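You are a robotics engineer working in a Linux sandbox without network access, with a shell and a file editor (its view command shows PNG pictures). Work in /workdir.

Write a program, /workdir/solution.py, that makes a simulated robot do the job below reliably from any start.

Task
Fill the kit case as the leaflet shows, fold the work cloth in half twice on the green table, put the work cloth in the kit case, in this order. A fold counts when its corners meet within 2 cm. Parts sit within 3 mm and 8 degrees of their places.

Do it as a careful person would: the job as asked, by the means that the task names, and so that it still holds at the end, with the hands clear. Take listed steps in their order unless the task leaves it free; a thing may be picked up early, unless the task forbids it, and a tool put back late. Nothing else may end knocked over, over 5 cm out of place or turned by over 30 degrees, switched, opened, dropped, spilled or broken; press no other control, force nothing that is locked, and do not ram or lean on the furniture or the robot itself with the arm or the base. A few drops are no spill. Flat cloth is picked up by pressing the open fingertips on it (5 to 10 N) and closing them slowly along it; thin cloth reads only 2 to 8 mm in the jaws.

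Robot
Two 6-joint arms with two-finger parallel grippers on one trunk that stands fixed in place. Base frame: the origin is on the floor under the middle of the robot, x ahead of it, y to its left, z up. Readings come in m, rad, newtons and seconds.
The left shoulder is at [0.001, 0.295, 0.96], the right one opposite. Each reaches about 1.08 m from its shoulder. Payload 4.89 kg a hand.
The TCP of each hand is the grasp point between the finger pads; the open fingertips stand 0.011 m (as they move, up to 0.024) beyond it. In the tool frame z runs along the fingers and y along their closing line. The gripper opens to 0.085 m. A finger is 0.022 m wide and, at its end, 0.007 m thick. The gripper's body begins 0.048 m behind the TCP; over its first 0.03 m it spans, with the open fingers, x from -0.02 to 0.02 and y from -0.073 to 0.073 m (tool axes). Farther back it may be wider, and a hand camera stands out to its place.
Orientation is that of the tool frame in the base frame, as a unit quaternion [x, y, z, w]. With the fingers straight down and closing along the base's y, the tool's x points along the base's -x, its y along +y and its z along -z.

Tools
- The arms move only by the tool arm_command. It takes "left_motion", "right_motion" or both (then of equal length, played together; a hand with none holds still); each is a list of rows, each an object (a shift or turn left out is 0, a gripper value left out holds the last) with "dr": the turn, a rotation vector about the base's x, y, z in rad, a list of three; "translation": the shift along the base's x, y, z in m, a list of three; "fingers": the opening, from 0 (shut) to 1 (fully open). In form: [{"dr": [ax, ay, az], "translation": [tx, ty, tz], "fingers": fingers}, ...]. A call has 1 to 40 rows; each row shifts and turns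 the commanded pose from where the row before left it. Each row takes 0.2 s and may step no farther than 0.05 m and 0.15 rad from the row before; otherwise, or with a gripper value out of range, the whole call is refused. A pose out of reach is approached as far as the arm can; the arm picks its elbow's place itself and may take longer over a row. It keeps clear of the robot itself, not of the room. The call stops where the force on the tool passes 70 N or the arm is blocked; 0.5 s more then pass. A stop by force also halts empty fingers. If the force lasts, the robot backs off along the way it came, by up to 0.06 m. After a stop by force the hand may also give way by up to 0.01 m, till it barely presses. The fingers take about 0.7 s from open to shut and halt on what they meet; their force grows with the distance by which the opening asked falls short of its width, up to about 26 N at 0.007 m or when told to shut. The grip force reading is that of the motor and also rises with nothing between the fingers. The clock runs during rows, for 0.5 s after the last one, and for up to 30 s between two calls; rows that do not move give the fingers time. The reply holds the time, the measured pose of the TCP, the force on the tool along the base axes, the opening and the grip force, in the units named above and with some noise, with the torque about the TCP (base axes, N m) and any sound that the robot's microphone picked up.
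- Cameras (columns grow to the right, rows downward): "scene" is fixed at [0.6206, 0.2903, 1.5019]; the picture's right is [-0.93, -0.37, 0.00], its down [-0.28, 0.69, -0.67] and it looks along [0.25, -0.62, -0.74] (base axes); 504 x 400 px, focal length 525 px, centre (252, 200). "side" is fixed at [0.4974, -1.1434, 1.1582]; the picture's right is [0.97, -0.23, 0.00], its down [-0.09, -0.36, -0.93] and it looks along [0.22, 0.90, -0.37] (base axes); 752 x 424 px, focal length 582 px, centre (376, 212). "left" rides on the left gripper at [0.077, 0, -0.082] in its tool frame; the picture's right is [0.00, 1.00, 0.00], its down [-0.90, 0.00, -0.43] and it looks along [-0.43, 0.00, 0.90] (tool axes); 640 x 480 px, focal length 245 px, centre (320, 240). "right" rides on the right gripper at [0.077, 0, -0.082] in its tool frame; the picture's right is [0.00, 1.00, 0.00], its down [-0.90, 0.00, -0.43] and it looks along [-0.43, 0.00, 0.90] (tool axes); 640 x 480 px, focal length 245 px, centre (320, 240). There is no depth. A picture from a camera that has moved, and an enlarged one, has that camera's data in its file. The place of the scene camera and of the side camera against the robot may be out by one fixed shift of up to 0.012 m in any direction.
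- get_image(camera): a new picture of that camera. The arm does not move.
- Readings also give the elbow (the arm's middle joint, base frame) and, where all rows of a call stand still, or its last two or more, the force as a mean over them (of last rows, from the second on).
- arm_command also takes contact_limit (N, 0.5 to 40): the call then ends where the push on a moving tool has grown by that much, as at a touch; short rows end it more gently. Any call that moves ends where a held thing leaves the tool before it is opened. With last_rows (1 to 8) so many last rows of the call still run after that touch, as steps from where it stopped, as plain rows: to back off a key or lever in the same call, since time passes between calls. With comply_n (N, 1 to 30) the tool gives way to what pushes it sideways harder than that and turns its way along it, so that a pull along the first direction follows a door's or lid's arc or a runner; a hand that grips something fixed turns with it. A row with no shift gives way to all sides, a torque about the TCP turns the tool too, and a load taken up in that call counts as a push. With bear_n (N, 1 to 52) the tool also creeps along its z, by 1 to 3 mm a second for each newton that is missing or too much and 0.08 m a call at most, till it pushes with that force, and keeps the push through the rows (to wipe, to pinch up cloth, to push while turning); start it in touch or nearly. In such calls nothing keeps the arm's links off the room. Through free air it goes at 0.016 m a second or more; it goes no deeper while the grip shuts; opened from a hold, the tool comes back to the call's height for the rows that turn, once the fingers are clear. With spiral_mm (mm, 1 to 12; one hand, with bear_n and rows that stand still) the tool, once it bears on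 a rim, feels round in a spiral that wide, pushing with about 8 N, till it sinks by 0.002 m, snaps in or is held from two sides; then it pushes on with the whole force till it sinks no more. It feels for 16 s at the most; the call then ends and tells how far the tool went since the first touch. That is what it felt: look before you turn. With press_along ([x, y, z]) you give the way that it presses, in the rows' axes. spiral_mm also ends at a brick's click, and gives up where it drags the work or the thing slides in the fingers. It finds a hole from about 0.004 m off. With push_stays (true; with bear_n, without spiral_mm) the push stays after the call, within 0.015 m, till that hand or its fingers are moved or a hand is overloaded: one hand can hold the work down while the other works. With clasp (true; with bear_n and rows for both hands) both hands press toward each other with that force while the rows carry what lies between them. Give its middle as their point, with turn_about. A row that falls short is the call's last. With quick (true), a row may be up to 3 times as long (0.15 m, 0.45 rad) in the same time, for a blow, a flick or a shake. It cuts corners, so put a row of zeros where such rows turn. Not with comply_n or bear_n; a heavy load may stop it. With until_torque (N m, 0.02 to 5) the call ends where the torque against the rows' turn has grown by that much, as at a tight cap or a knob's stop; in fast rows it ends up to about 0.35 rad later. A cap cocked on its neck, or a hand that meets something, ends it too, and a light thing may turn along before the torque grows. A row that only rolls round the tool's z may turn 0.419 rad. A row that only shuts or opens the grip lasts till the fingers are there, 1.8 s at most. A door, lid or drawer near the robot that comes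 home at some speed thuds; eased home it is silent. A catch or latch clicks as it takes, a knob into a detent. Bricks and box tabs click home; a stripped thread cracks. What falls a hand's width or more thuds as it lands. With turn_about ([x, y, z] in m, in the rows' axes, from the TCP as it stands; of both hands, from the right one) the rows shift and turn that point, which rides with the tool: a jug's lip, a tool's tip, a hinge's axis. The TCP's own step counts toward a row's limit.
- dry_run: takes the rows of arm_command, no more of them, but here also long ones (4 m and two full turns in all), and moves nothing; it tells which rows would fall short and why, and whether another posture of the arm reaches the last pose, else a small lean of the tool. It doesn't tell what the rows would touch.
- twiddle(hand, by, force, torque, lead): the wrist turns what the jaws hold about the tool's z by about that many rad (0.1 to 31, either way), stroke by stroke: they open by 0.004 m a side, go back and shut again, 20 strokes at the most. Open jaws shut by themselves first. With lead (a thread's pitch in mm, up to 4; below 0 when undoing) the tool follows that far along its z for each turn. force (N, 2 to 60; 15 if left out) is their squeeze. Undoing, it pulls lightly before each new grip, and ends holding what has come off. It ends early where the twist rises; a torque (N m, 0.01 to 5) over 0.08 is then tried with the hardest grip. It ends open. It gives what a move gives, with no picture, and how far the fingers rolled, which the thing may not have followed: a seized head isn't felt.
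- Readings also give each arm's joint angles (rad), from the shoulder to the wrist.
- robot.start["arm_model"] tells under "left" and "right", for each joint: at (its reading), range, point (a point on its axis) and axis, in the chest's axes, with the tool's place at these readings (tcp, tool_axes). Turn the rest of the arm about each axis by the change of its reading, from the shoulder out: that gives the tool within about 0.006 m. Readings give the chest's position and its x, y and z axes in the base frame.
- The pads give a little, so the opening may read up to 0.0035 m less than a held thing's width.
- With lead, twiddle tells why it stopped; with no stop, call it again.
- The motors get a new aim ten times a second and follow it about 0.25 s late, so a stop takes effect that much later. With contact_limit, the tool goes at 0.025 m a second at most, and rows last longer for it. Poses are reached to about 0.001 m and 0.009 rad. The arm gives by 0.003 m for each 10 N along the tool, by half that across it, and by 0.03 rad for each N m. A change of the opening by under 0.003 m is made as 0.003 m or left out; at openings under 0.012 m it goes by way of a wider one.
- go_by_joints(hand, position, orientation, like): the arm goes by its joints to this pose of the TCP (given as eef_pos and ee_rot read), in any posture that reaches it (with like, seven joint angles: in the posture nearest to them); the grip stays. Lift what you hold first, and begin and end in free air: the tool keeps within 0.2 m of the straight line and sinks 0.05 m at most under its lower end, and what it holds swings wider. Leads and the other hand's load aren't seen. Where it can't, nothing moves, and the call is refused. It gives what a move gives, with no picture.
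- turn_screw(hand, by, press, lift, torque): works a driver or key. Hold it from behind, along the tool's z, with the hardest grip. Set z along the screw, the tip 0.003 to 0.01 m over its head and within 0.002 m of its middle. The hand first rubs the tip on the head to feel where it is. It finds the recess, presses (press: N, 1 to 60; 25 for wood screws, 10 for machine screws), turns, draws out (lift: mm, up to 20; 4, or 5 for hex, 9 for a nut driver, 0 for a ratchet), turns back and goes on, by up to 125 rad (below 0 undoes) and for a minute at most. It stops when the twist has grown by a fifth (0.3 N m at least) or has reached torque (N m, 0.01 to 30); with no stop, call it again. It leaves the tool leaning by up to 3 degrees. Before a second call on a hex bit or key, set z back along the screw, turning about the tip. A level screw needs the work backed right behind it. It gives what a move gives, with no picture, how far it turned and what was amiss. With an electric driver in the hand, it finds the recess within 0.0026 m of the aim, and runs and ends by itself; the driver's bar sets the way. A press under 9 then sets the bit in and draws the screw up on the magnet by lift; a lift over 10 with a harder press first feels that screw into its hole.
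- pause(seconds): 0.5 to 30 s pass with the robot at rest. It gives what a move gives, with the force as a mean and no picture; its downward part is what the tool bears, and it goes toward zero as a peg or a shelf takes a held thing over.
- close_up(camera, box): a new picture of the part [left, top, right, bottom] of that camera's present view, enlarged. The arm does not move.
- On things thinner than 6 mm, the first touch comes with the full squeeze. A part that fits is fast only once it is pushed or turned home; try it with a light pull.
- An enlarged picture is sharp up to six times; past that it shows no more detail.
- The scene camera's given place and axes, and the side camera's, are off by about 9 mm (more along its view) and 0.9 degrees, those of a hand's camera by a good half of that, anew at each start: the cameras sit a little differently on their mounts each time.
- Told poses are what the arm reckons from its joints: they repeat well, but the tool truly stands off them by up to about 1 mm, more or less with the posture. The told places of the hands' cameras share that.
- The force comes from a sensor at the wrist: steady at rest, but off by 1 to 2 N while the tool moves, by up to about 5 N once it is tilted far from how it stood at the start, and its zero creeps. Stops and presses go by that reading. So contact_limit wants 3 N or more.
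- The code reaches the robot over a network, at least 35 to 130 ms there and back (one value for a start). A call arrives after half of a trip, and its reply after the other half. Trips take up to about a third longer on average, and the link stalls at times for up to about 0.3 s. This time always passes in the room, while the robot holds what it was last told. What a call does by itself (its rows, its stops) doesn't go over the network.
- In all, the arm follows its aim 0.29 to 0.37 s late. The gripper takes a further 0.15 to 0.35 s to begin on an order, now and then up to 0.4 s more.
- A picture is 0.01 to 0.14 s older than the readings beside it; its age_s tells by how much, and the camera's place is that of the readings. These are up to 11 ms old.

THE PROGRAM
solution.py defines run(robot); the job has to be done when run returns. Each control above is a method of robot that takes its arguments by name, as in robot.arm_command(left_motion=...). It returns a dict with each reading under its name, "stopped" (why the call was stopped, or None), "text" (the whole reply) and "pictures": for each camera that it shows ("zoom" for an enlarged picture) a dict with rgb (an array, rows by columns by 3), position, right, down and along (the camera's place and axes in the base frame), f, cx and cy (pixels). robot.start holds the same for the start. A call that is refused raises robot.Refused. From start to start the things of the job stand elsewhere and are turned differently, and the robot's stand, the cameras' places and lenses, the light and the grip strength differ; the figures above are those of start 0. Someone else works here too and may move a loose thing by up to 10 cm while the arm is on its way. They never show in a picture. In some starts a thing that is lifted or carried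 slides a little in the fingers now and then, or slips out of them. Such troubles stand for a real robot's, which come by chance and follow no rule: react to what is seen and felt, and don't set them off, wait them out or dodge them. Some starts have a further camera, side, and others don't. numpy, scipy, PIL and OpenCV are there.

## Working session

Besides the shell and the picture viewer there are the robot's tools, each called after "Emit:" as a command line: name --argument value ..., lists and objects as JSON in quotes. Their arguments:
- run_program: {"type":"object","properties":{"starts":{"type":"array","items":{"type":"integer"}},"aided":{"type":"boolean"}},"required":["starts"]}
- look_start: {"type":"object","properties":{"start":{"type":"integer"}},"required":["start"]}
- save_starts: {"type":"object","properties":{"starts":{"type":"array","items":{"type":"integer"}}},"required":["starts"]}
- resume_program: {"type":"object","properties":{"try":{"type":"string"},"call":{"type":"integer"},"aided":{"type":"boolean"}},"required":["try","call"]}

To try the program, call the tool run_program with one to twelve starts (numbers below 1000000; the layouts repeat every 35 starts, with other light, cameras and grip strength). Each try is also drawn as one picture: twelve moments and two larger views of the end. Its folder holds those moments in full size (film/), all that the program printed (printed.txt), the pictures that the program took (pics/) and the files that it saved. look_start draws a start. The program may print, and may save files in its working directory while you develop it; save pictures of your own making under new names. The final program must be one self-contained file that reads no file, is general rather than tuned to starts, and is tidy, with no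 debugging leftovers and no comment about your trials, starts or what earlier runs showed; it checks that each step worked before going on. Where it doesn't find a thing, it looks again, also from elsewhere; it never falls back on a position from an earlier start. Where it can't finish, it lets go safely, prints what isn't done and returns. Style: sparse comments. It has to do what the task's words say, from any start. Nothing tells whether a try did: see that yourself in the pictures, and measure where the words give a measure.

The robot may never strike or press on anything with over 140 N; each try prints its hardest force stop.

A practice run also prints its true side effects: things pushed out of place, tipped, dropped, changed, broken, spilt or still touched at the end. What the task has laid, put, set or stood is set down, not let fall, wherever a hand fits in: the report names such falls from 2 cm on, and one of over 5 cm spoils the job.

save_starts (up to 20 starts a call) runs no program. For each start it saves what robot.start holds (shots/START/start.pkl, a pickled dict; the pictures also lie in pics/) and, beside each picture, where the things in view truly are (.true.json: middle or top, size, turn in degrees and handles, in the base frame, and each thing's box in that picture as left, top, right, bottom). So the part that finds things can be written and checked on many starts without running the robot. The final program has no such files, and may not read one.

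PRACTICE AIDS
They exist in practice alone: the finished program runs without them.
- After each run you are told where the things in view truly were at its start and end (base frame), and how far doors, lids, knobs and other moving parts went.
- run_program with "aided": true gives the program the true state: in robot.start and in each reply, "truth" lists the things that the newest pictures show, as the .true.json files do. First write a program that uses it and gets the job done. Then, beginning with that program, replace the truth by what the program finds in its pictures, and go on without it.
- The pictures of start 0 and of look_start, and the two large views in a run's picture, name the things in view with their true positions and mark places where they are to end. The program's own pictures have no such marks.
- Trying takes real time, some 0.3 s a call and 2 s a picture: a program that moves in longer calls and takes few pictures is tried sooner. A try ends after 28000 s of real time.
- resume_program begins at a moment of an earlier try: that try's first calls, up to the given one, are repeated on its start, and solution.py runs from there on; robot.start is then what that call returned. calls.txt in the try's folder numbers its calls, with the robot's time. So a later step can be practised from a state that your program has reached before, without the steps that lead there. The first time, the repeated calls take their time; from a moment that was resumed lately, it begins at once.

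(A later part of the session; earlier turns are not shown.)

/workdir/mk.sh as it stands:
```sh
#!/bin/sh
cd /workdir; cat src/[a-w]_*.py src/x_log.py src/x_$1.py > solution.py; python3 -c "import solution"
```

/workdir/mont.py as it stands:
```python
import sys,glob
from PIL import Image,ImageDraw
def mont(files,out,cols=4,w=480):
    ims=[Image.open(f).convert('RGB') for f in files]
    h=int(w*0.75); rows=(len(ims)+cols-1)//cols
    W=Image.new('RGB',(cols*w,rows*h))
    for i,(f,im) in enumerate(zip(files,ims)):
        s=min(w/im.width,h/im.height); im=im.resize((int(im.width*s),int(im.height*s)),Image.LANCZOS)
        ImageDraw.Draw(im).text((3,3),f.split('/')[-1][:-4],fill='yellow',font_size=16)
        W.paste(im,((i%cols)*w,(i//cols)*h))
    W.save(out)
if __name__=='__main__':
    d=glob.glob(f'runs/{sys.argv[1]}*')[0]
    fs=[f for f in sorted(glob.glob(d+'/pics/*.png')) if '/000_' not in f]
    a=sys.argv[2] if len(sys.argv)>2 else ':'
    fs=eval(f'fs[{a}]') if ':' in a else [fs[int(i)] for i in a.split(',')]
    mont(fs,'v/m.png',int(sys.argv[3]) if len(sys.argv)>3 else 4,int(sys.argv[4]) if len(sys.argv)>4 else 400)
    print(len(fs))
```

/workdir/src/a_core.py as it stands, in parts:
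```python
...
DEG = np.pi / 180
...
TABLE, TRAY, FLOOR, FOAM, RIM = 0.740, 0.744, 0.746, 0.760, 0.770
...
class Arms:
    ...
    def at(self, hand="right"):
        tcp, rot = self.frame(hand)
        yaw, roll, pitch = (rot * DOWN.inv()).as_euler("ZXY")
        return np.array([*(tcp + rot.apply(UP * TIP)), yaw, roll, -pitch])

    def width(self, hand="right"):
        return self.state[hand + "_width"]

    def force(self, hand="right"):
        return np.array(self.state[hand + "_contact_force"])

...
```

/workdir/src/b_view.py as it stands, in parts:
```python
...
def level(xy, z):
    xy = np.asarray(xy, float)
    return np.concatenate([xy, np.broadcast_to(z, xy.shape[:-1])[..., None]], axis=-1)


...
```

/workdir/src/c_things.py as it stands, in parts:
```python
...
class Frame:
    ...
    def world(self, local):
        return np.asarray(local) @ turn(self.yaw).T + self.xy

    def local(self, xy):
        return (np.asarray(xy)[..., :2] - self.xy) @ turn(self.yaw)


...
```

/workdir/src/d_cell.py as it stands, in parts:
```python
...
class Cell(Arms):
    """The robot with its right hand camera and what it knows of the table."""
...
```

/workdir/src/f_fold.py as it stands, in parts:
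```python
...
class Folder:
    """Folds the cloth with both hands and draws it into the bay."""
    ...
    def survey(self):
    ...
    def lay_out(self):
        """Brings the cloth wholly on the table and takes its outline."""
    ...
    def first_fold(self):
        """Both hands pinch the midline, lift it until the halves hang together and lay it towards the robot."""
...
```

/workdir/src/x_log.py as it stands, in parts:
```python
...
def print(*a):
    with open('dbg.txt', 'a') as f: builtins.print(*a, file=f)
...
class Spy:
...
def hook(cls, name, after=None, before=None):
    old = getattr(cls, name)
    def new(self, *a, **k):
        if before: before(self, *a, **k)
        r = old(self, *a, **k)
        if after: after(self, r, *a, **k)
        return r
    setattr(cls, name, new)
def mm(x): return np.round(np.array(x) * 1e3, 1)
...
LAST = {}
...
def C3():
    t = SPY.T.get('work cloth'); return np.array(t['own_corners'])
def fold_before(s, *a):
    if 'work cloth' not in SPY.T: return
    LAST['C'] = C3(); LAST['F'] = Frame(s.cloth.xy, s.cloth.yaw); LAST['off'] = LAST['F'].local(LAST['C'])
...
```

```bash
cd /workdir; cat src/e_kit.py src/x_log.py src/x_cloth.py src/x_kit.py; cat fa.py m2.py
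```

```text
def finger_gap(p, width, obstacles):
    """Least distance from the fingers, opened to this width, to the points."""
    d = attitude(p).inv().apply(obstacles - p[:3]) + UP * tip_rise(width)
    thickness = 0.007 + np.clip(-d[:, 2] - 0.03, 0, 0.02)
    across = np.maximum(width / 2 - np.abs(d[:, 1]), np.abs(d[:, 1]) - width / 2 - thickness)
    out = np.c_[np.abs(d[:, 0]) - 0.011, across, d[:, 2]]
    return np.min(np.linalg.norm(np.maximum(out, 0), axis=1) + np.minimum(out.max(axis=1), 0))


class Filler:
    """Moves the parts from the tray to their pockets."""

    CARRY = 0.822

    def __init__(self, cell):
        self.cell = cell
        self.held = None

    def run(self):
        self.find_all()
        for part in self.cell.parts:
            for _ in range(5):
                if self.pick(part) and self.place(part):
                    break
            else:
                raise Trouble(f"the {part.name} is not in its pocket")

    def find_all(self):
        cell = self.cell
        for shift in ((0, 0), (-0.03, 0.08), (0, -0.1), (0.04, 0.02)):
            middle = cell.case.world((-0.02, 0.2)) + shift
            cell.travel(pose(middle - [0.03, 0], 1.0))
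            view = cell.look(level(middle, RIM), 0.27)
            for part in cell.parts:
                if part.pos is None:
                    score, pos, rot = find_standing(view, part, middle, 0.17)
                    if score > 0.2:
                        part.pos, part.rot = pos, rot
            if all(part.pos is not None for part in cell.parts):
                break
        else:
            raise Trouble("not all parts were found")
        block = next(part for part in cell.parts if not part.round)
        for part in cell.parts:
            if part.round:
                part.rot = about_z(wrap(yaw_of(block.rot), np.pi / 2))

    def obstacles(self, part):
        case = self.cell.case
        edges = [rectangle(half, 40)[0] + middle for half, middle in
                 ((Case.FOAM_HALF, Case.FOAM_MIDDLE), (Case.HALF, 0), (Case.BAY_HALF, Case.BAY))]
        points = [level(case.world(np.vstack(edges)), z) for z in (RIM, RIM - 0.005)]
        for other in self.cell.parts:
            if other is not part:
                rim = (circle(other.half[0], 24) if other.round else rectangle(other.half))[0]
                points += [other.pos + other.rot.apply(level(rim, z)) for z in np.linspace(0, other.height, 7)]
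        return np.vstack(points)

    def plan_grip(self, part):
        """The grip with most room for the fingers both at the part and at its pocket."""
        cell, obstacles, width = self.cell, self.obstacles(part), 2 * part.half[0]
        pocket, spin = cell.case.world(part.pocket), cell.case.yaw - yaw_of(part.rot)
        depth = min(0.026, part.height - 0.013) - tip_rise(width)
        if part.round:
            grips = [(yaw, yaw + wrap(spin)) for yaw in cell.case.yaw - wrap(spin) + np.arange(-90, 121, 15) * DEG]
        else:
            start = wrap(yaw_of(part.rot) + np.pi / 2, np.pi)
            grips = [(yaw, cell.case.yaw + end) for yaw in (start, start + np.pi) for end in (-np.pi / 2, np.pi / 2)
                     if yaw < 2.3]
        best = None
        for yaw, end in grips:
            tilts = [cell.reaching(xy, (z + depth, self.CARRY + depth), angle)
                     for xy, z, angle in ((part.pos, part.pos[2], yaw), (pocket, FLOOR, end))]
            if None in tilts:
                continue
            grip = pose(part.pos, part.pos[2] + depth, yaw, 0, max(tilts))
            room = min(finger_gap(grip, width + 0.014, obstacles) - 0.002,
                       finger_gap(pose(pocket, FLOOR + depth, end, 0, max(tilts)), width + 0.005, obstacles))
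            worth = min(room, 0.005) - 0.004 * max(tilts) - 0.0005 * abs(yaw - 0.8) - 0.0002 * abs(end + 0.1 - yaw)
            if best is None or worth > best[0]:
                best = (worth, grip, end)
        if best is None:
            raise Trouble(f"the {part.name} is out of reach")
        return best[1], best[2] - cell.case.yaw

    def spot(self, part, span):
        """Looks for the part from where the hand is; says whether it was seen."""
        view = self.cell.look(part.middle(), span + 0.04)
        score, pos, rot = find_standing(view, part, part.pos, span)
        if score > 0.25:
            part.pos, part.rot = pos, rot
        return score > 0.25

    def confirm(self, part):
        """Checks that the part is between the open fingers, and measures it once more."""
        view = self.cell.look(part.middle(), 0.055)
        part.pos, part.rot, share = fit_part(view, part, part.pos, part.rot, SLIDE[:2] if part.round else SLIDE)
        return share > 0.4

    def search(self, part):
        cell, centre = self.cell, part.pos[:2]
        for z, shift, span in ((0.95, (0, 0), 0.13), (1.0, (-0.06, 0.06), 0.2), (1.0, (-0.06, -0.08), 0.25)):
            xy = np.minimum(centre + shift, [0.8, 0.1])
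            cell.travel(pose(xy, z, 0, 0, cell.reaching(xy, [z], 0) or 0), jaws=JAW)
            if self.spot(part, span):
                return
        raise Trouble(f"the {part.name} was not found")

    def pick(self, part):
        cell, width = self.cell, 2 * part.half[0]
        for _ in range(5):
            grip, self.end = self.plan_grip(part)
            cell.travel(raised(grip, 0.82 - grip[2]), 0.835, jaws=width + 0.014)
            if not self.spot(part, 0.03):
                self.search(part)
            elif np.linalg.norm(part.pos[:2] - grip[:2]) < 0.008:
                break
        else:
            return False
        grip[:2] = part.pos[:2]
        if not part.round:
            grip[3] += wrap(yaw_of(part.rot) + np.pi / 2 - grip[3], np.pi)
        cell.move(raised(grip, part.pos[2] + part.height + 0.012 - grip[2]))
        touched = cell.move(grip, step=0.01, contact_limit=6)
        if touched or not self.confirm(part):
            cell.move(raised(grip, 0.83 - grip[2]))
            return False
        cell.grip([width + 0.003, width - 0.008, width - 0.008])
        if abs(cell.width() - width + 0.001) > 0.004:
            cell.grip([width + 0.014])
            cell.move(raised(grip, 0.83 - grip[2]))
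            return False
        tcp, rot = cell.frame()
        self.held = rot.inv().apply(part.pos - tcp) * [1, 0, 1], rot.inv() * part.rot
        self.grip = grip
        return True

    def carried(self):
        tcp, rot = self.cell.frame()
        return tcp + rot.apply(self.held[0]), rot * self.held[1]

    def aim(self, part, z):
        """The hand's pose that holds the part upright with its foot at z over its pocket."""
        case, axis = self.cell.case, self.held[1].apply(UP)
        p = pose(case.world(part.pocket), z, case.yaw + self.end, 0, np.arctan2(-axis[0], -axis[2]))
        if not part.round:
            p[3] += wrap(case.yaw - yaw_of(attitude(p) * self.held[1]), np.pi)
        p[:3] += attitude(p).apply(UP * TIP - self.held[0])
        return p

    def holding(self, part):
        return self.cell.width() > 2 * part.half[0] - 0.004

    def measure_held(self, view, part):
        """Fits the part between the fingers, where it may have slid or swung."""
        tcp, hand = self.cell.frame()
        pos, rot = self.carried()
        ahead, across = hand.apply([1, 0, 0]), hand.apply([0, 1, 0])
        sideways, sinking = np.r_[across, 0, 0, 0], np.r_[UP, 0, 0, 0]
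        part.pos, part.rot, share = fit_part(view, part, pos, rot, np.array([sideways]), (0.001, 0.0006))
        self.held = hand.inv().apply(part.pos - tcp), hand.inv() * part.rot
        return share

    def line_up(self, part):
        """Brings the part just over its pocket; says whether it is still in the hand."""
        cell = self.cell
        for _ in range(4):
            over = self.aim(part, self.CARRY)
            cell.travel(over, over[2], step=0.03)
            view = cell.look(level(cell.case.world((-0.05, 0)), FOAM), 0.3)
            part.pos, part.rot = self.carried()
            if not self.holding(part):
                return False
            if not cell.check_case(view):
                cell.relocate_case()
            elif np.linalg.norm((self.aim(part, self.CARRY) - over)[:2]) < 0.01:
                break
        cell.move(self.aim(part, FOAM + 0.022), step=0.02)
        view = cell.look(level(cell.case.world(part.pocket), FOAM), 0.12)
        if not self.holding(part):
            return False
        self.measure_held(view, part)
        cell.case.refine(view, cell.parts, (0.0015, 0.0008))
        return True

    def insert(self, part, spiral):
        cell, still = self.cell, {"right": [{"translation": [0, 0, 0]}] * 4}
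        goal = self.aim(part, FOAM + 0.004)
        cell.move(goal, step=0.01)
        cell.rest()
        cell.move(goal)
        cell.move(raised(goal, -0.028), step=0.004, contact_limit=5)
        for search in ({}, {"spiral_mm": spiral}):
            if self.carried()[0][2] > FLOOR + 0.004:
                cell.play(still, bear_n=6, press_along=[0, 0, -1], **search)
        return self.carried()[0][2] < FOAM - 0.006

    def let_go(self, part):
        cell = self.cell
        part.pos, part.rot = self.carried()
        cell.grip([2 * part.half[0] + 0.005])
        cell.move(raised(cell.at(), 0.86 - cell.at()[2]), step=0.02)

    def sits(self, view, part):
        pos, rot = level(self.cell.case.world(part.pocket), FLOOR), about_z(self.cell.case.yaw)
        found, rot, share = fit_part(view, part, pos, rot, SLIDE[:2] if part.round else SLIDE)
        return np.linalg.norm(found - pos) < 0.003 and share > 0.3

    def place(self, part):
        cell, home = self.cell, self.grip
        for spiral in (3, 4, 6):
            if not self.line_up(part):
                cell.look(); cell.move(raised(cell.at(), 0.1), jaws=JAW); cell.look(); cell.travel(pose((0.75, -0.1), 1.0)); cell.look()
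                raise Trouble("lost")
            if self.insert(part, spiral):
                break
        else:
            cell.travel(raised(home, 0.025), home[2] + self.CARRY - TRAY, step=0.03)
            cell.move(raised(home, -0.01), step=0.004, contact_limit=4)
            self.let_go(part)
            return False
        self.let_go(part)
        part.seated = True
        view = cell.look(level(cell.case.world((-0.05, 0)), FOAM), 0.25)
        part.seated = cell.check_case(view) and self.sits(view, part)
        return part.seated


import pickle, time, builtins
def print(*a):
    with open('dbg.txt', 'a') as f: builtins.print(*a, file=f)
np.set_printoptions(suppress=True, linewidth=200)
NAMES = dict(zip([p.name for p in kit()], ['mint kit spool','rose kit spool','blue bead tube','amber bead tube','wax block','clasp tin','glue stick','needle case']))
class Spy:
    def __init__(s, robot):
        s.robot = robot; s.start = robot.start; s.Refused = robot.Refused; s.T = {}; s.log = []; s.take(robot.start); s.n = 0; s.last = robot.start; s.tag = ''; s.filler = None; s.trace = 0
    def take(s, r):
        t = r.get('truth')
        if t:
            t = t['things'] if isinstance(t, dict) else t
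            s.T.update({x['name'] + ('_top' if 'top' in x else ''): x for x in t})
    def __getattr__(s, name):
        def call(**kw):
            r = getattr(s.robot, name)(**kw); s.take(r); s.n += 1
            if 'right_eef_pos' in r: s.last = r
            if name in ('get_image', 'close_up'):
                s.log.append(dict(n=s.n, tag=s.tag, pic=list(r['pictures'].values())[0], T=dict(s.T), state={k: v for k, v in s.last.items() if k.startswith(('right_', 'left_'))}, held=getattr(SPY, 'filler', None) and SPY.filler.held, case=SPY.cell.case and (SPY.cell.case.xy, SPY.cell.case.yaw)))
            if name == 'arm_command' and (r['stopped'] or 'spiral_mm' in kw):
                print('   [%d] stop:' % s.n, 'touch' if 'changed by' in str(r['stopped']) else r['stopped'], np.round(r['right_contact_force'], 1), [l for l in r['text'].split('\n') if not l.startswith(('left', 'right', 'time', 'chest', 'truth', 'stopped'))] or '')
            return r
        return call
def hook(cls, name, after=None, before=None):
    old = getattr(cls, name)
    def new(self, *a, **k):
        if before: before(self, *a, **k)
        r = old(self, *a, **k)
        if after: after(self, r, *a, **k)
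        return r
    setattr(cls, name, new)
def mm(x): return np.round(np.array(x) * 1e3, 1)
def tru(part):
    t = SPY.T.get(NAMES[part.name]); return t
def err(part, pos, rot):
    t = tru(part)
    return (mm(pos + rot.apply(UP * part.height / 2) - t['centre']), 'tilt', t['tilt']) if t else ''
def settag(t): SPY.tag = t
hook(Cell, 'survey', lambda s, r: print('mount', mm(s.mount[:3]), 'case', s.case.xy.round(4), round(s.case.yaw / DEG, 1)))
hook(Cell, 'check_case', lambda s, r, v: print('   case', r, mm(s.case.world((-0.09, 0)) - s._c.world((-0.09, 0))), round((s.case.yaw - s._c.yaw) / DEG, 2)), lambda s, v: setattr(s, '_c', s.case))
hook(Filler, 'pick', lambda s, r, p: print('  pick', r, 'w', mm(s.cell.width()), *([mm(s.held[0]), np.round(s.grip[3:] / DEG), round(s.end / DEG)] if r else [])), lambda s, p: (print(p.name, '[%d]' % SPY.n), settag('pick ' + p.name)))
hook(Filler, 'spot', lambda s, r, p, span: print('   spot', span, r, *err(p, p.pos, p.rot)))
hook(Filler, 'place', lambda s, r, p: print('  place', r), lambda s, p: settag('place ' + p.name))
def insp(s, r, view, part):
    print('   held', round(r, 2), *err(part, part.pos, part.rot), 'w', mm(s.cell.width()))
hook(Filler, 'measure_held', insp, lambda s, *a: setattr(s, '_h', s.held))
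hook(Filler, 'insert', lambda s, r, part, sp: print('   seat', r, mm(s.carried()[0] - level(s.cell.case.world(part.pocket), FLOOR)), s.cell.force().round(1), 'calls', SPY.n - s._n), lambda s, *a: setattr(s, '_n', SPY.n))
hook(Filler, 'sits', lambda s, r, v, p: print('   sits', r, mm(LAST['fit'][0] - p.pos), round(LAST['fit'][2], 2), *err(p, p.pos, p.rot)))
hook(Filler, 'confirm', lambda s, r, p: print('   confirm', r, *err(p, p.pos, p.rot), 'share', round(LAST['fit'][2], 2)))
LAST = {}
_fit = fit_part
def fit_part(*a, **k):
    LAST['fit'] = _fit(*a, **k); return LAST['fit']
def cl(tag, f=None):
    t = SPY.T.get('work cloth')
    if not t: return
    C = np.array(t.get('own_corners', t['corners'])); d = np.linalg.norm(C[:, None] - C, axis=2); iu = np.triu_indices(4, 1); ds = np.sort(d[iu])
    if f is not None: C = np.c_[f.local(C), C[:, 2] - TABLE]
    else: C = C - np.r_[C.mean(0)[:2], TABLE]
    print('  ', tag, 'pairs', np.round(ds * 1e3).astype(int).tolist(), np.round(C * 1e3).astype(int).tolist())
def sawn(s, r, *a, **k):
    print('   see [%d]' % SPY.n, r.xy.round(3), round(r.yaw / DEG, 1), 'size', mm(r.size), 'area', round(r.area * 1e4), r.whole, 'pred', mm(r.xy - s.cloth.xy), round((r.yaw - s.cloth.yaw) / DEG, 1)); cl('truth', r)
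hook(Folder, 'see', sawn)
hook(Cloth, 'follow', lambda s, r, seen: (print('   follow', r, s.xy.round(3), round(s.yaw / DEG, 1)), cl('truth', s)))
hook(Folder, 'stance', lambda s, r: print('   stance', r.frame.xy.round(3), round(r.frame.yaw / DEG), 'lean', round(r.lean / DEG), round(r.more / DEG), round(r.far, 3), 'edges', s.edges.round(3)))
hook(Folder, 'pinch', lambda s, r, h, *a: print('   pinch [%d]' % SPY.n, r, [(mm(s.cell.width(x)).item(), s.cell.force(x)[2].round(1).item(), mm(s.cell.at(x)[2] - TABLE).item()) for x in h]))
hook(Folder, 'scoop', lambda s, r, x: print('   pinch scoop [%d]' % SPY.n, mm(s.cell.width()), s.cell.force().round(1)))
for name in ('first_fold', 'second_fold', 'stow'):
    hook(Folder, name, None, lambda s, name=name: (print(name, '[%d]' % SPY.n), settag(name)))
def C3():
    t = SPY.T.get('work cloth'); return np.array(t['own_corners'])
def fold_before(s, *a):
    if 'work cloth' not in SPY.T: return
    LAST['C'] = C3(); LAST['F'] = Frame(s.cloth.xy, s.cloth.yaw); LAST['off'] = LAST['F'].local(LAST['C'])
def fold_after(s, r, *a, **k):
    if 'C' not in LAST: return
    F = LAST['F']; B = F.local(LAST.pop('C')); A = F.local(C3()); far = B[:, 0] > 0
    P = C3(); d = np.linalg.norm(P[:, None] - P, axis=2)
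    if np.ptp(B[:, 1]) > 0.2:
        e = [A[far & (B[:, 1] * k > 0)][0] - A[~far & (B[:, 1] * k > 0)][0] for k in (1, -1)]
        print('RES fold1 L', mm(e[0]).round(), 'R', mm(e[1]).round(), 'mid', mm(B.mean(0)).round(), 'size', mm(r.size).round(), round(r.area * 1e4))
    elif np.ptp(B[:, 0]) > 0.2:
        print('RES fold2', mm(A[~far].mean(0) - A[far].mean(0)).round(), 'max', mm(d.max()).round(), 'mid', mm(B.mean(0)).round(), 'moved', mm(A[far].mean(0) - B[far].mean(0)).round(), 'size', mm(r.size).round(), round(r.area * 1e4))
hook(Folder, 'see', fold_after)
hook(Folder, 'pinch', None, fold_before)
hook(Folder, 'scoop', None, fold_before)
def trace(s, tag='', pics=False):
    SPY.get_image(camera='right')
    if pics: SPY.get_image(camera='left')
    if pics and 'side' in SPY.start['pictures']:
        c = SPY.start['pictures']['side']; d = np.array([c['right'], c['down'], c['along']]) @ (s.at()[:3] + [0, 0.04, -0.03] - np.array(c['position'])); u, v = c['cx'] + c['f'] * d[0] / d[2], c['cy'] + c['f'] * d[1] / d[2]
        u = np.clip(u, 100, 652); v = np.clip(v, 75, 349); SPY.close_up(camera='side', box=[int(u - 100), int(v - 75), int(u + 100), int(v + 75)])
    C = C3(); F = LAST['F']; B = LAST['off']; order = np.argsort(B[:, 0] // 0.5 * 10 + B[:, 1])
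    print('TR', tag, np.round(np.c_[F.local(C), C[:, 2] - TABLE][order] * 1e3).astype(int).tolist(), mm(s.width()))
def finale(cell):
    t = SPY.T.get('work cloth')
    if t:
        P = C3(); print('RES end max', mm(np.linalg.norm(P[:, None] - P, axis=2).max()).round(), 'centre', mm(cell.case.local(np.array(t['centre'])) - Case.BAY).round(), 'z', mm(t['centre'][2] - FLOOR).round(), mm(P[:, 2] - FLOOR).round())
def where(s, r, h, *a):
    B = LAST['off']; F = LAST['F']
    print('NOTE mids', [mm(B[B[:, 1] * k > 0, 0].mean()).item() for k in (1, -1)], 'seen', [mm(s.cloth.corners[i].mean(0)[0]).item() for i in ([2, 3], [0, 1])], 'hands', [mm(F.local(s.cell.at(x))[0]).item() for x in h])
hook(Folder, 'pinch', where)
def run(robot):
    global SPY
    SPY = Spy(robot); cell = Cell(SPY); SPY.cell = cell
    try:
        cell.survey()
        for p in cell.parts: p.seated = True; p.pos = level(cell.case.world(p.pocket), FLOOR)
        Folder(cell).run()
    except Trouble as e:
        print('TROUBLE', e); builtins.print('TROUBLE', e)
    finally:
        finale(cell); pickle.dump(dict(log=SPY.log, mount=cell.mount, gain=cell.gain), open('log.pkl', 'wb'))
def run(robot):
    global SPY
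    SPY = Spy(robot); cell = Cell(SPY); SPY.filler = Filler(cell); SPY.cell = cell
    try:
        cell.survey(); SPY.filler.run()
        cell.travel(pose(cell.case.world((-0.05, 0)), 0.92), jaws=JAW); cell.look(level(cell.case.world(Case.FOAM_MIDDLE), FOAM), 0.15)
    except Trouble as e:
        print('TROUBLE', e); builtins.print('TROUBLE', e)
    finally:
        pickle.dump(dict(log=SPY.log, mount=cell.mount, gain=cell.gain), open('log.pkl', 'wb'))
import sys,glob,re
for d in sorted(glob.glob(f'runs/{sys.argv[1]}_start*'),key=lambda d:int(d.split('start')[-1])):
    print('==',d)
    for l in open(d+'/dbg.txt'):
        w=l.split()[0] if l.split() else ''
        if w in('RES','TROUBLE','pinch','stance','end','NOTE','TR') or 'stop:' in l and 'touch' not in l or 'follow False' in l:
            if w=='end': l=l.split(']')[0]
            if w=='stance': l=l.split('edges')[0]
            print('  ',re.sub(r' +',' ',l.strip()).replace('. ',' ').replace('[ ','[').replace('.]',']').replace('RES ','')[:170])
from mont import *
import os
r=sys.argv[1]; ns=sys.argv[2].split(','); idx=[int(i) for i in sys.argv[3].split(',')]
fs=[]
for n in ns:
    f=[f for f in sorted(glob.glob(f'runs/{r}_start{n}/pics/*.png')) if '/000_' not in f]
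    fs+=[f[min(i,len(f)-1)] for i in idx]
mont(fs,'v/m.png',int(sys.argv[5]) if len(sys.argv)>5 else len(idx),int(sys.argv[4]) if len(sys.argv)>4 else 320)
```

View /workdir/start0/pics/000_side.png

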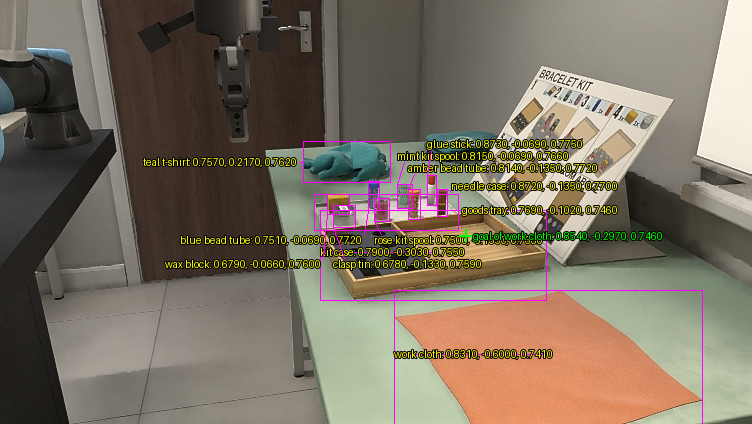

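```bash
cd /workdir; python3 fa.py 045; python3 fa.py 044; ls; ls shots | head -50 | tr '\n' ' '; cat shots/0/pics/000_scene.true.json 2>/dev/null | head -c 2500
```

```text
== runs/045_start0
   stance [0.609 -0.562] 5 lean 40 10 0.099
   pinch [39] None [(2.0, 6.6, 8.3), (2.0, 6.8, 1.1)]
   NOTE mids [44.4, 33.8] seen [-1.8, 1.8] hands [-0.3, 2.0]
   fold1 L [-8 -0] R [0 1] mid [39 -4] size [259 116] 300
   TROUBLE the right arm did not reach [0.809 -0.774 0.785]
   end max 258.0 centre [-77 -343] z -5.0 [-5 -15 -13 -3]
== runs/045_start1
   stance [0.643 -0.513] 0 lean 35 0 0.065
   pinch [39] None [(1.9, 7.5, 6.9), (1.9, 8.7, 1.4)]
   NOTE mids [18.9, 20.4] seen [-2.1, 2.1] hands [-1.0, 2.4]
   fold1 L [-8 -1] R [-1 0] mid [20 -1] size [260 112] 289
   pinch scoop [64] 2.5 [-1 -2.2 -1 ]
   fold2 [8 -0] max 10.0 mid [4 -64] moved [-1 -0] size [128 131] 170
   pinch scoop [81] 5.3 [0.3 -2.2 -0.6]
   end max 10.0 centre [2 6] z 5.0 [1 7 5 3]
== runs/045_start2
   stance [0.714 -0.432] 7 lean 25 0 0.055
   pinch [59] None [(2.0, 7.8, 4.7), (2.0, 8.1, 1.3)]
   NOTE mids [-1.3, 1.2] seen [-1.7, 1.7] hands [0.2, 2.1]
   fold1 L [-7 -1] R [2 -0] mid [-0 1] size [258 129] 328
   pinch scoop [77] 2.4 [0.1 1.9 0.4]
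   fold2 [2 -0] max 6.0 mid [5 -63] moved [-2 0] size [125 131] 167
   pinch scoop [94] 4.1 [-0.1 2.5 3.1]
   end max 7.0 centre [0 -0] z 5.0 [1 6 5 3]
== runs/045_start8
   stance [0.705 -0.42 ] 0 lean 25 0 0.055
   pinch [39] None [(1.9, 6.7, 4.9), (1.9, 8.6, 1.4)]
   NOTE mids [-2.8, 0.9] seen [-1.6, 1.6] hands [0.4, 1.9]
   fold1 L [-8 -1] R [0 1] mid [-1 0] size [258 128] 329
   pinch scoop [57] 2.2 [-0.7 2.1 0.6]
   fold2 [5 -1] max 8.0 mid [4 -63] moved [-2 1] size [127 130] 169
   pinch scoop [74] 4.8 [0.1 1.7 1.3]
   end max 9.0 centre [2 2] z 5.0 [1 6 5 3]
== runs/045_start14
   stance [0.691 -0.457] 0 lean 30 0 0.065
   pinch [39] None [(1.6, 7.2, 7.3), (1.9, 6.4, 1.0)]
   NOTE mids [19.8, 23.6] seen [-1.7, 1.7] hands [-0.4, 1.8]
   fold1 L [21 -11] R [0 -11] mid [22 1] size [260 107] 294
   pinch scoop [65] 2.6 [-2.1 -1.2 3.3]
   fold2 [-11 -7] max 30.0 mid [9 -64] moved [-3 -1] size [121 138] 176
   pinch scoop [89] 4.5 [-2.6 -1.4 4.3]
   end max 31.0 centre [5 1] z 8.0 [2 6 12 7]
== runs/045_start19
   stance [0.601 -0.544] 0 lean 35 10 0.105
   pinch [39] None [(1.5, 7.0, 7.5), (1.9, 6.7, 0.8)]
   NOTE mids [42.2, 44.7] seen [-1.6, 1.6] hands [-0.8, 1.7]
   fold1 L [-1 -6] R [-0 -6] mid [43 2] size [263 107] 289
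   TROUBLE the right arm did not reach [0.805 -0.777 0.785]
   end max 264.0 centre [6 -339] z -4.0 [-5 -11 -12 -3]
== runs/045_start34
   stance [0.653 -0.507] 0 lean 40 0 0.105
   pinch [39] None [(2.1, 6.9, 7.9), (2.1, 6.5, 1.3)]
   NOTE mids [40.9, 43.9] seen [-1.7, 1.7] hands [-0.2, 2.0]
   fold1 L [8 -11] R [2 -6] mid [42 2] size [258 110] 296
   TROUBLE the right arm did not reach [0.857 -0.727 0.785]
   end max 265.0 centre [11 -325] z -4.0 [-5 -12 -14 -5]
== runs/044_start3
   stance [0.705 -0.424] 0 lean 25 0 0.055
   pinch [39] None [(3.2, 6.8, 5.3), (1.9, 6.8, 1.1)]
   fold1 L [-9 -1] R [-1 0] mid [-0 0] size [257 129] 329
   pinch scoop [57] 2.4 [-0.6 1.6 -1.5]
   fold2 [4 -4] max 10.0 mid [6 -62] moved [-2 1] size [126 130] 170
   pinch scoop [74] 4.0 [-0.5 2.1 1 ]
   end max 12.0 centre [-0 1] z 5.0 [1 6 4 3]
== runs/044_start5
   stance [0.679 -0.451] -5 lean 30 0 0.055
   pinch [39] None [(2.1, 6.3, 6.6), (2.1, 6.4, 1.0)]
   fold1 L [-3 -3] R [2 -2] mid [2 -2] size [261 124] 329
   pinch scoop [64] 2.4 [1.8 -0.4 -0.5]
   fold2 [6 -2] max 11.0 mid [2 -63] moved [-2 2] size [131 129] 174
   pinch scoop [88] 3.8 [2.4 0.5 4.8]
   end max 9.0 centre [2 5] z 5.0 [1 6 5 3]
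all.txt
an.py
base.py
cl.py
dat.py
dev.py
f0.py
fa.py
gains.pkl
ids.py
lib0.py
m2.py
mk.sh
mont.py
mounts.pkl
old
pics
rect.py
runs
shots
solution.py
src
start0
t1.py
t10.py
t11.py
t12.py
t13.py
t14.py
t15.py
t16.py
t17.py
t18.py
t2.py
t3.py
t4.py
t5.py
t6.py
t7.py
t8.py
t9.py
tm.py
v
0 1 10 11 12 13 14 15 16 17 18 19 2 20 21 22 23 24 25 26 27 28 29 3 30 31 32 33 34 35 36 37 38 39 4 5 6 7 8 9 {"time_s": 0.0, "things": [{"name": "kit case", "centre": [0.79, -0.303, 0.755], "size": [0.2, 0.32, 0.03], "yaw": -85.0, "tilt": 0, "foot_top_z": [0.74, 0.77], "box": [192, 161, 390, 290]}, {"name": "amber bead tube", "centre": [0.814, -0.135, 0.772], "size": [0.022, 0.022, 0.056], "yaw": -90.0, "tilt": 0, "foot_top_z": [0.744, 0.8], "box": [239, 266, 253, 297]}, {"name": "rose kit spool", "centre": [0.75, -0.135, 0.766], "size": [0.029, 0.029, 0.044], "yaw": -90.0, "tilt": 0, "foot_top_z": [0.744, 0.788], "box": [273, 281, 292, 312]}, {"name": "mint kit spool", "centre": [0.815, -0.069, 0.766], "size": [0.029, 0.029, 0.044], "yaw": -90.0, "tilt": 0, "foot_top_z": [0.744, 0.788], "box": [219, 302, 239, 332]}, {"name": "blue bead tube", "centre": [0.751, -0.069, 0.772], "size": [0.022, 0.022, 0.056], "yaw": -90.0, "tilt": 0, "foot_top_z": [0.744, 0.8], "box": [260, 314, 275, 344]}, {"name": "clasp tin", "centre": [0.678, -0.133, 0.759], "size": [0.042, 0.042, 0.03], "yaw": -90.0, "tilt": 0, "foot_top_z": [0.744, 0.774], "box": [311, 298, 340, 331]}, {"name": "needle case", "centre": [0.872, -0.135, 0.77], "size": [0.016, 0.016, 0.052], "yaw": -90.0, "tilt": 0, "foot_top_z": [0.744, 0.796], "box": [208, 259, 219, 283]}, {"name": "glue stick", "centre": [0.873, -0.069, 0.775], "size": [0.016, 0.016, 0.062], "yaw": -90.0, "tilt": 0, "foot_top_z": [0.744, 0.806], "box": [189, 287, 202,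 316]}, {"name": "wax block", "centre": [0.679, -0.066, 0.76], "size": [0.04, 0.024, 0.032], "yaw": 0.0, "tilt": 0, "foot_top_z": [0.744, 0.776], "box": [296, 335, 328, 367]}, {"name": "work cloth", "centre": [0.831, -0.6, 0.741], "corners": [[0.706, -0.736, 0.741], [0.968, -0.719, 0.741], [0.947, -0.46, 0.741], [0.685, -0.477, 0.741]], "top_z": 0.744, "own_corners": [[0.685, -0.477, 0.741], [0.706, -0.736, 0.741], [0.968, -0.719, 0.741], [0.947, -0.46, 0.741]], "lies_open": 1.0, "box": [249, 81, 391, 178]}, {"name": "green table", "top": [0.9, -0.145, 0.74], "size": [1.2, 0.66], "yaw": -90.0}, {"name": "kit case", "top": [0.854, -0.297, 0.746], "size": [0.186, 0.178], "yaw": -85.0}, {"name": "teal t-shirt", "centre": [0.757, 0.217, 0.762], "corners": [[0.675, 0.14, 0.742], [0.837, 0.158, 0.75], [0.764, 0.332, 0.76], [0.652, 0.289, 0.755]], "top_z": 0.81, "own_corners": [[0.706, 0.21, 0.745], [0.725, 0.219, 0.742], [0.795, 0.16, 0.741], [0.673, 0.295, 0.741]], "lies_open": 0.23, "neck": [0.805, 0.261, 0.742]}, {"name": "goods tray", "centre": [0.769, -0.102, 0.746], "size": [0.13
```

```bash
cd /workdir; cat > src/x_f1.py <<'EOF'
def tr(cell, tag, pics=False):
    SPY.get_image(camera='right')
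    if pics: SPY.get_image(camera='left')
    C = C3(); F = LAST['F']; B = LAST['off']; order = np.argsort((B[:, 0] > 0.02) * 10 - B[:, 1])
    print('TR', tag, np.round(np.c_[F.local(C), C[:, 2] - TABLE][order] * 1e3).astype(int).tolist(), mm(cell.width('left')), mm(cell.width()))
_pinch = Folder.pinch
def pinch(s, *a):
    fold_before(s); tr(s.cell, 'before', True); print('NOTE att', [(np.round(s.cell.at(h)[3:] / DEG, 2).tolist(), mm(s.cell.at(h)[2] - TABLE).item()) for h in ('left', 'right')])
    _pinch(s, *a); tr(s.cell, 'pinched', True); LAST['moves'] = 0
    print('NOTE att', [(np.round(s.cell.at(h)[3:] / DEG, 2).tolist(), s.cell.force(h).round(1).tolist()) for h in ('left', 'right')])
Folder.pinch = pinch
def mv(s, r, *a, **k):
    if 'moves' in LAST and LAST['moves'] < 3:
        LAST['moves'] += 1; tr(s, 'move', LAST['moves'] < 3)
hook(Cell, 'move', mv)
def run(robot):
    global SPY
    SPY = Spy(robot); cell = Cell(SPY); SPY.cell = cell
    try:
        cell.survey()
        for p in cell.parts: p.seated = True; p.pos = level(cell.case.world(p.pocket), FLOOR)
        f = Folder(cell); f.survey(); f.first_fold(); f.lay_out()
    except Trouble as e:
        print('TROUBLE', e); builtins.print('TROUBLE', e)
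    finally:
        pickle.dump(dict(log=SPY.log, mount=cell.mount, gain=cell.gain), open('log.pkl', 'wb'))
EOF
./mk.sh f1
```

```text
(no output)
```

Emit:
run_program --starts '[14,34]' --aided true

```text
start 14: the program ran to its end; ended at 123 s after 83 calls; force stops 0; side effects: none; picture: runs/046_start14/film.png
truly, at the start (base frame, m): kit case middle [0.842, -0.213, 0.755], turned -95.0 degrees; amber bead tube middle [0.866, -0.032, 0.772], turned -88.0 degrees; rose kit spool middle [0.802, -0.035, 0.766], turned -88.0 degrees; mint kit spool middle [0.863, 0.034, 0.766], turned -88.0 degrees; blue bead tube middle [0.799, 0.031, 0.772], turned -88.0 degrees; clasp tin middle [0.73, -0.037, 0.759], turned -88.0 degrees; needle case middle [0.924, -0.03, 0.77], turned -88.0 degrees; glue stick middle [0.921, 0.036, 0.775], turned -88.0 degrees; wax block middle [0.727, 0.03, 0.76], turned 2.0 degrees; work cloth middle [0.789, -0.461, 0.741], its own corners [[0.654, -0.326, 0.741], [0.653, -0.586, 0.741], [0.916, -0.591, 0.741], [0.917, -0.331, 0.741]], 100% lying open; green table top [0.95, -0.045, 0.74], turned -90.0 degrees; kit case top [0.905, -0.218, 0.746], turned -95.0 degrees; goods tray middle [0.819, -0.001, 0.746], turned -88.0 degrees; teal t-shirt middle [0.808, 0.317, 0.762], its own corners (two of the hem, then the upper outer ends) [[0.756, 0.31, 0.745], [0.775, 0.318, 0.742], [0.845, 0.259, 0.741], [0.723, 0.395, 0.741]], the middle of its top edge [0.855, 0.361, 0.742], 23% lying open
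truly, at the end (base frame, m): kit case middle [0.842, -0.213, 0.755], turned -95.0 degrees; amber bead tube middle [0.866, -0.032, 0.772], turned -88.0 degrees; rose kit spool middle [0.802, -0.035, 0.766], turned -88.0 degrees; mint kit spool middle [0.863, 0.034, 0.766], turned -88.0 degrees; blue bead tube middle [0.799, 0.031, 0.772], turned -88.0 degrees; clasp tin middle [0.73, -0.037, 0.759], turned -88.0 degrees; needle case middle [0.924, -0.03, 0.77], turned -88.0 degrees; glue stick middle [0.921, 0.036, 0.775], turned -88.0 degrees; wax block middle [0.727, 0.03, 0.76], turned 2.0 degrees; work cloth middle [0.811, -0.487, 0.742], its own corners [[0.874, -0.353, 0.741], [0.872, -0.613, 0.741], [0.876, -0.614, 0.743], [0.87, -0.354, 0.743]], 53% lying open; green table top [0.95, -0.045, 0.74], turned -90.0 degrees; kit case top [0.905, -0.218, 0.746], turned -95.0 degrees

start 34: the program ran to its end; ended at 102 s after 63 calls; force stops 0; side effects: none; picture: runs/046_start34/film.png
truly, at the start (base frame, m): kit case middle [0.808, -0.263, 0.755], turned -94.0 degrees; amber bead tube middle [0.867, -0.084, 0.772], turned -90.0 degrees; rose kit spool middle [0.803, -0.083, 0.766], turned -90.0 degrees; mint kit spool middle [0.868, -0.018, 0.766], turned -90.0 degrees; blue bead tube middle [0.804, -0.017, 0.772], turned -90.0 degrees; clasp tin middle [0.731, -0.082, 0.759], turned -90.0 degrees; needle case middle [0.925, -0.084, 0.77], turned -90.0 degrees; glue stick middle [0.926, -0.018, 0.775], turned -90.0 degrees; wax block middle [0.732, -0.015, 0.76], turned 0.0 degrees; work cloth middle [0.78, -0.554, 0.741], its own corners [[0.647, -0.418, 0.741], [0.643, -0.678, 0.741], [0.906, -0.685, 0.741], [0.91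, -0.425, 0.741]], 100% lying open; green table top [0.95, -0.095, 0.74], turned -90.0 degrees; kit case top [0.872, -0.268, 0.746], turned -94.0 degrees; goods tray middle [0.822, -0.05, 0.746], turned -90.0 degrees; teal t-shirt middle [0.807, 0.267, 0.762], its own corners (two of the hem, then the upper outer ends) [[0.756, 0.26, 0.745], [0.775, 0.269, 0.742], [0.845, 0.21, 0.741], [0.723, 0.345, 0.741]], the middle of its top edge [0.855, 0.311, 0.742], 23% lying open
truly, at the end (base frame, m): kit case middle [0.808, -0.263, 0.755], turned -94.0 degrees; amber bead tube middle [0.867, -0.084, 0.772], turned -90.0 degrees; rose kit spool middle [0.803, -0.083, 0.766], turned -90.0 degrees; mint kit spool middle [0.868, -0.018, 0.766], turned -90.0 degrees; blue bead tube middle [0.804, -0.017, 0.772], turned -90.0 degrees; clasp tin middle [0.731, -0.082, 0.759], turned -90.0 degrees; needle case middle [0.925, -0.084, 0.77], turned -90.0 degrees; glue stick middle [0.926, -0.018, 0.775], turned -90.0 degrees; wax block middle [0.732, -0.015, 0.76], turned 0.0 degrees; work cloth middle [0.808, -0.536, 0.743], its own corners [[0.866, -0.402, 0.741], [0.871, -0.662, 0.741], [0.872, -0.663, 0.743], [0.866, -0.403, 0.742]], 52% lying open; green table top [0.95, -0.095, 0.74], turned -90.0 degrees; kit case top [0.872, -0.268, 0.746], turned -94.0 degrees
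```

```bash
cd /workdir; python3 fa.py 046
```

```text
== runs/046_start14
   stance [0.691 -0.457] 0 lean 30 0 0.065
   TR before [[-90, 129, -50], [-88, -131, -45], [131, 131, 1], [137, -129, 1]] 30.4 30.4
   NOTE att [([90.83, -0.28, -30.33], 7.1), ([90.81, -0.0, 0.16], 0.3)]
   [61] stop: stopped in row 10 (right hand): the held thing left the tool; the commanded pose is now the measured one [0.1 0 0.7]
   pinch [61] None [(4.5, 2.7, 7.6), (3.2, 0.7, 0.9)]
   NOTE mids [20.1, 24.3] seen [-1.5, 1.5] hands [0.1, 1.2]
   TR pinched [[-89, 127, -40], [-91, -133, -31], [107, 132, 1], [122, -128, 1]] 4.5 3.2
   NOTE att [([90.67, -0.32, -30.33], [-0.7, 0.0, 2.7]), ([90.65, -0.16, 0.16], [0.1, 0.0, 0.7])]
   TR move [[58, 130, 7], [60, -130, 11], [97, 120, 23], [68, -132, 11]] 3.8 3.2
   TR move [[43, 127, 1], [39, -132, 1], [37, 127, 3], [43, -133, 3]] 3.8 3.2
   TR move [[43, 127, 1], [39, -132, 1], [39, 127, 3], [43, -133, 3]] 33.6 34.6
   fold1 L [-4 -0] R [4 -1] mid [22 0] size [260 113] 300
== runs/046_start34
   stance [0.651 -0.507] 0 lean 35 10 0.105
   TR before [[-46, 130, -91], [-42, -127, -89], [130, 133, 1], [137, -128, 1]] 29.9 30.4
   NOTE att [([90.69, -0.29, -34.9], 7.1), ([90.16, 0.08, 0.08], 1.0)]
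   pinch [41] None [(2.1, 7.2, 7.3), (2.3, 6.5, 1.5)]
   NOTE mids [41.9, 47.1] seen [-1.9, 1.9] hands [-0.6, 1.8]
   TR pinched [[-30, 127, -80], [-41, -132, -74], [106, 132, 1], [121, -127, 1]] 2.1 2.3
   NOTE att [([90.73, -0.7, -35.0], [1.4, -0.3, 7.2]), ([90.0, 0.24, -0.08], [-0.6, 0.3, 6.5])]
   TR move [[58, 122, 17], [104, -127, 10], [113, 132, 17], [114, -127, 13]] 2.1 2.3
   TR move [[64, 136, 1], [81, -124, 1], [66, 134, 2], [81, -125, 3]] 2.1 2.3
   TR move [[65, 135, 1], [80, -125, 1], [65, 133, 2], [81, -126, 3]] 34.5 34.5
   fold1 L [0 -2] R [1 -1] mid [44 2] size [259 104] 278
```

```bash
cd /workdir; python3 - <<'EOF'
from mont import *
import glob
fs=[]
for n in (14,34):
    f=[f for f in sorted(glob.glob(f'runs/046_start{n}/pics/*.png')) if '/000_' not in f]
    k=[i for i,x in enumerate(f) if 'left' in x]
    print([x.split('/')[-1] for x in f])
    fs+=[f[k[1]-1],f[k[1]],f[k[2]-1],f[k[2]]]
mont(fs,'v/m.png',4,480)
EOF
```

```text
['004_right.png', '007_right.png', '010_zoom.png', '014_zoom.png', '018_zoom.png', '021_zoom.png', '025_zoom.png', '029_right.png', '031_right.png', '035_zoom.png', '038_zoom.png', '042_zoom.png', '045_zoom.png', '049_zoom.png', '053_zoom.png', '056_zoom.png', '065_zoom.png', '072_right.png', '073_left.png', '076_right.png', '077_left.png', '079_right.png', '080_left.png', '083_right.png', '084_left.png', '087_right.png', '092_zoom.png', '101_zoom.png']
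['004_right.png', '007_right.png', '010_zoom.png', '014_zoom.png', '018_zoom.png', '021_zoom.png', '025_zoom.png', '029_zoom.png', '032_zoom.png', '041_zoom.png', '048_right.png', '049_left.png', '052_right.png', '053_left.png', '055_right.png', '056_left.png', '059_right.png', '060_left.png', '064_right.png', '069_zoom.png', '078_zoom.png']
```

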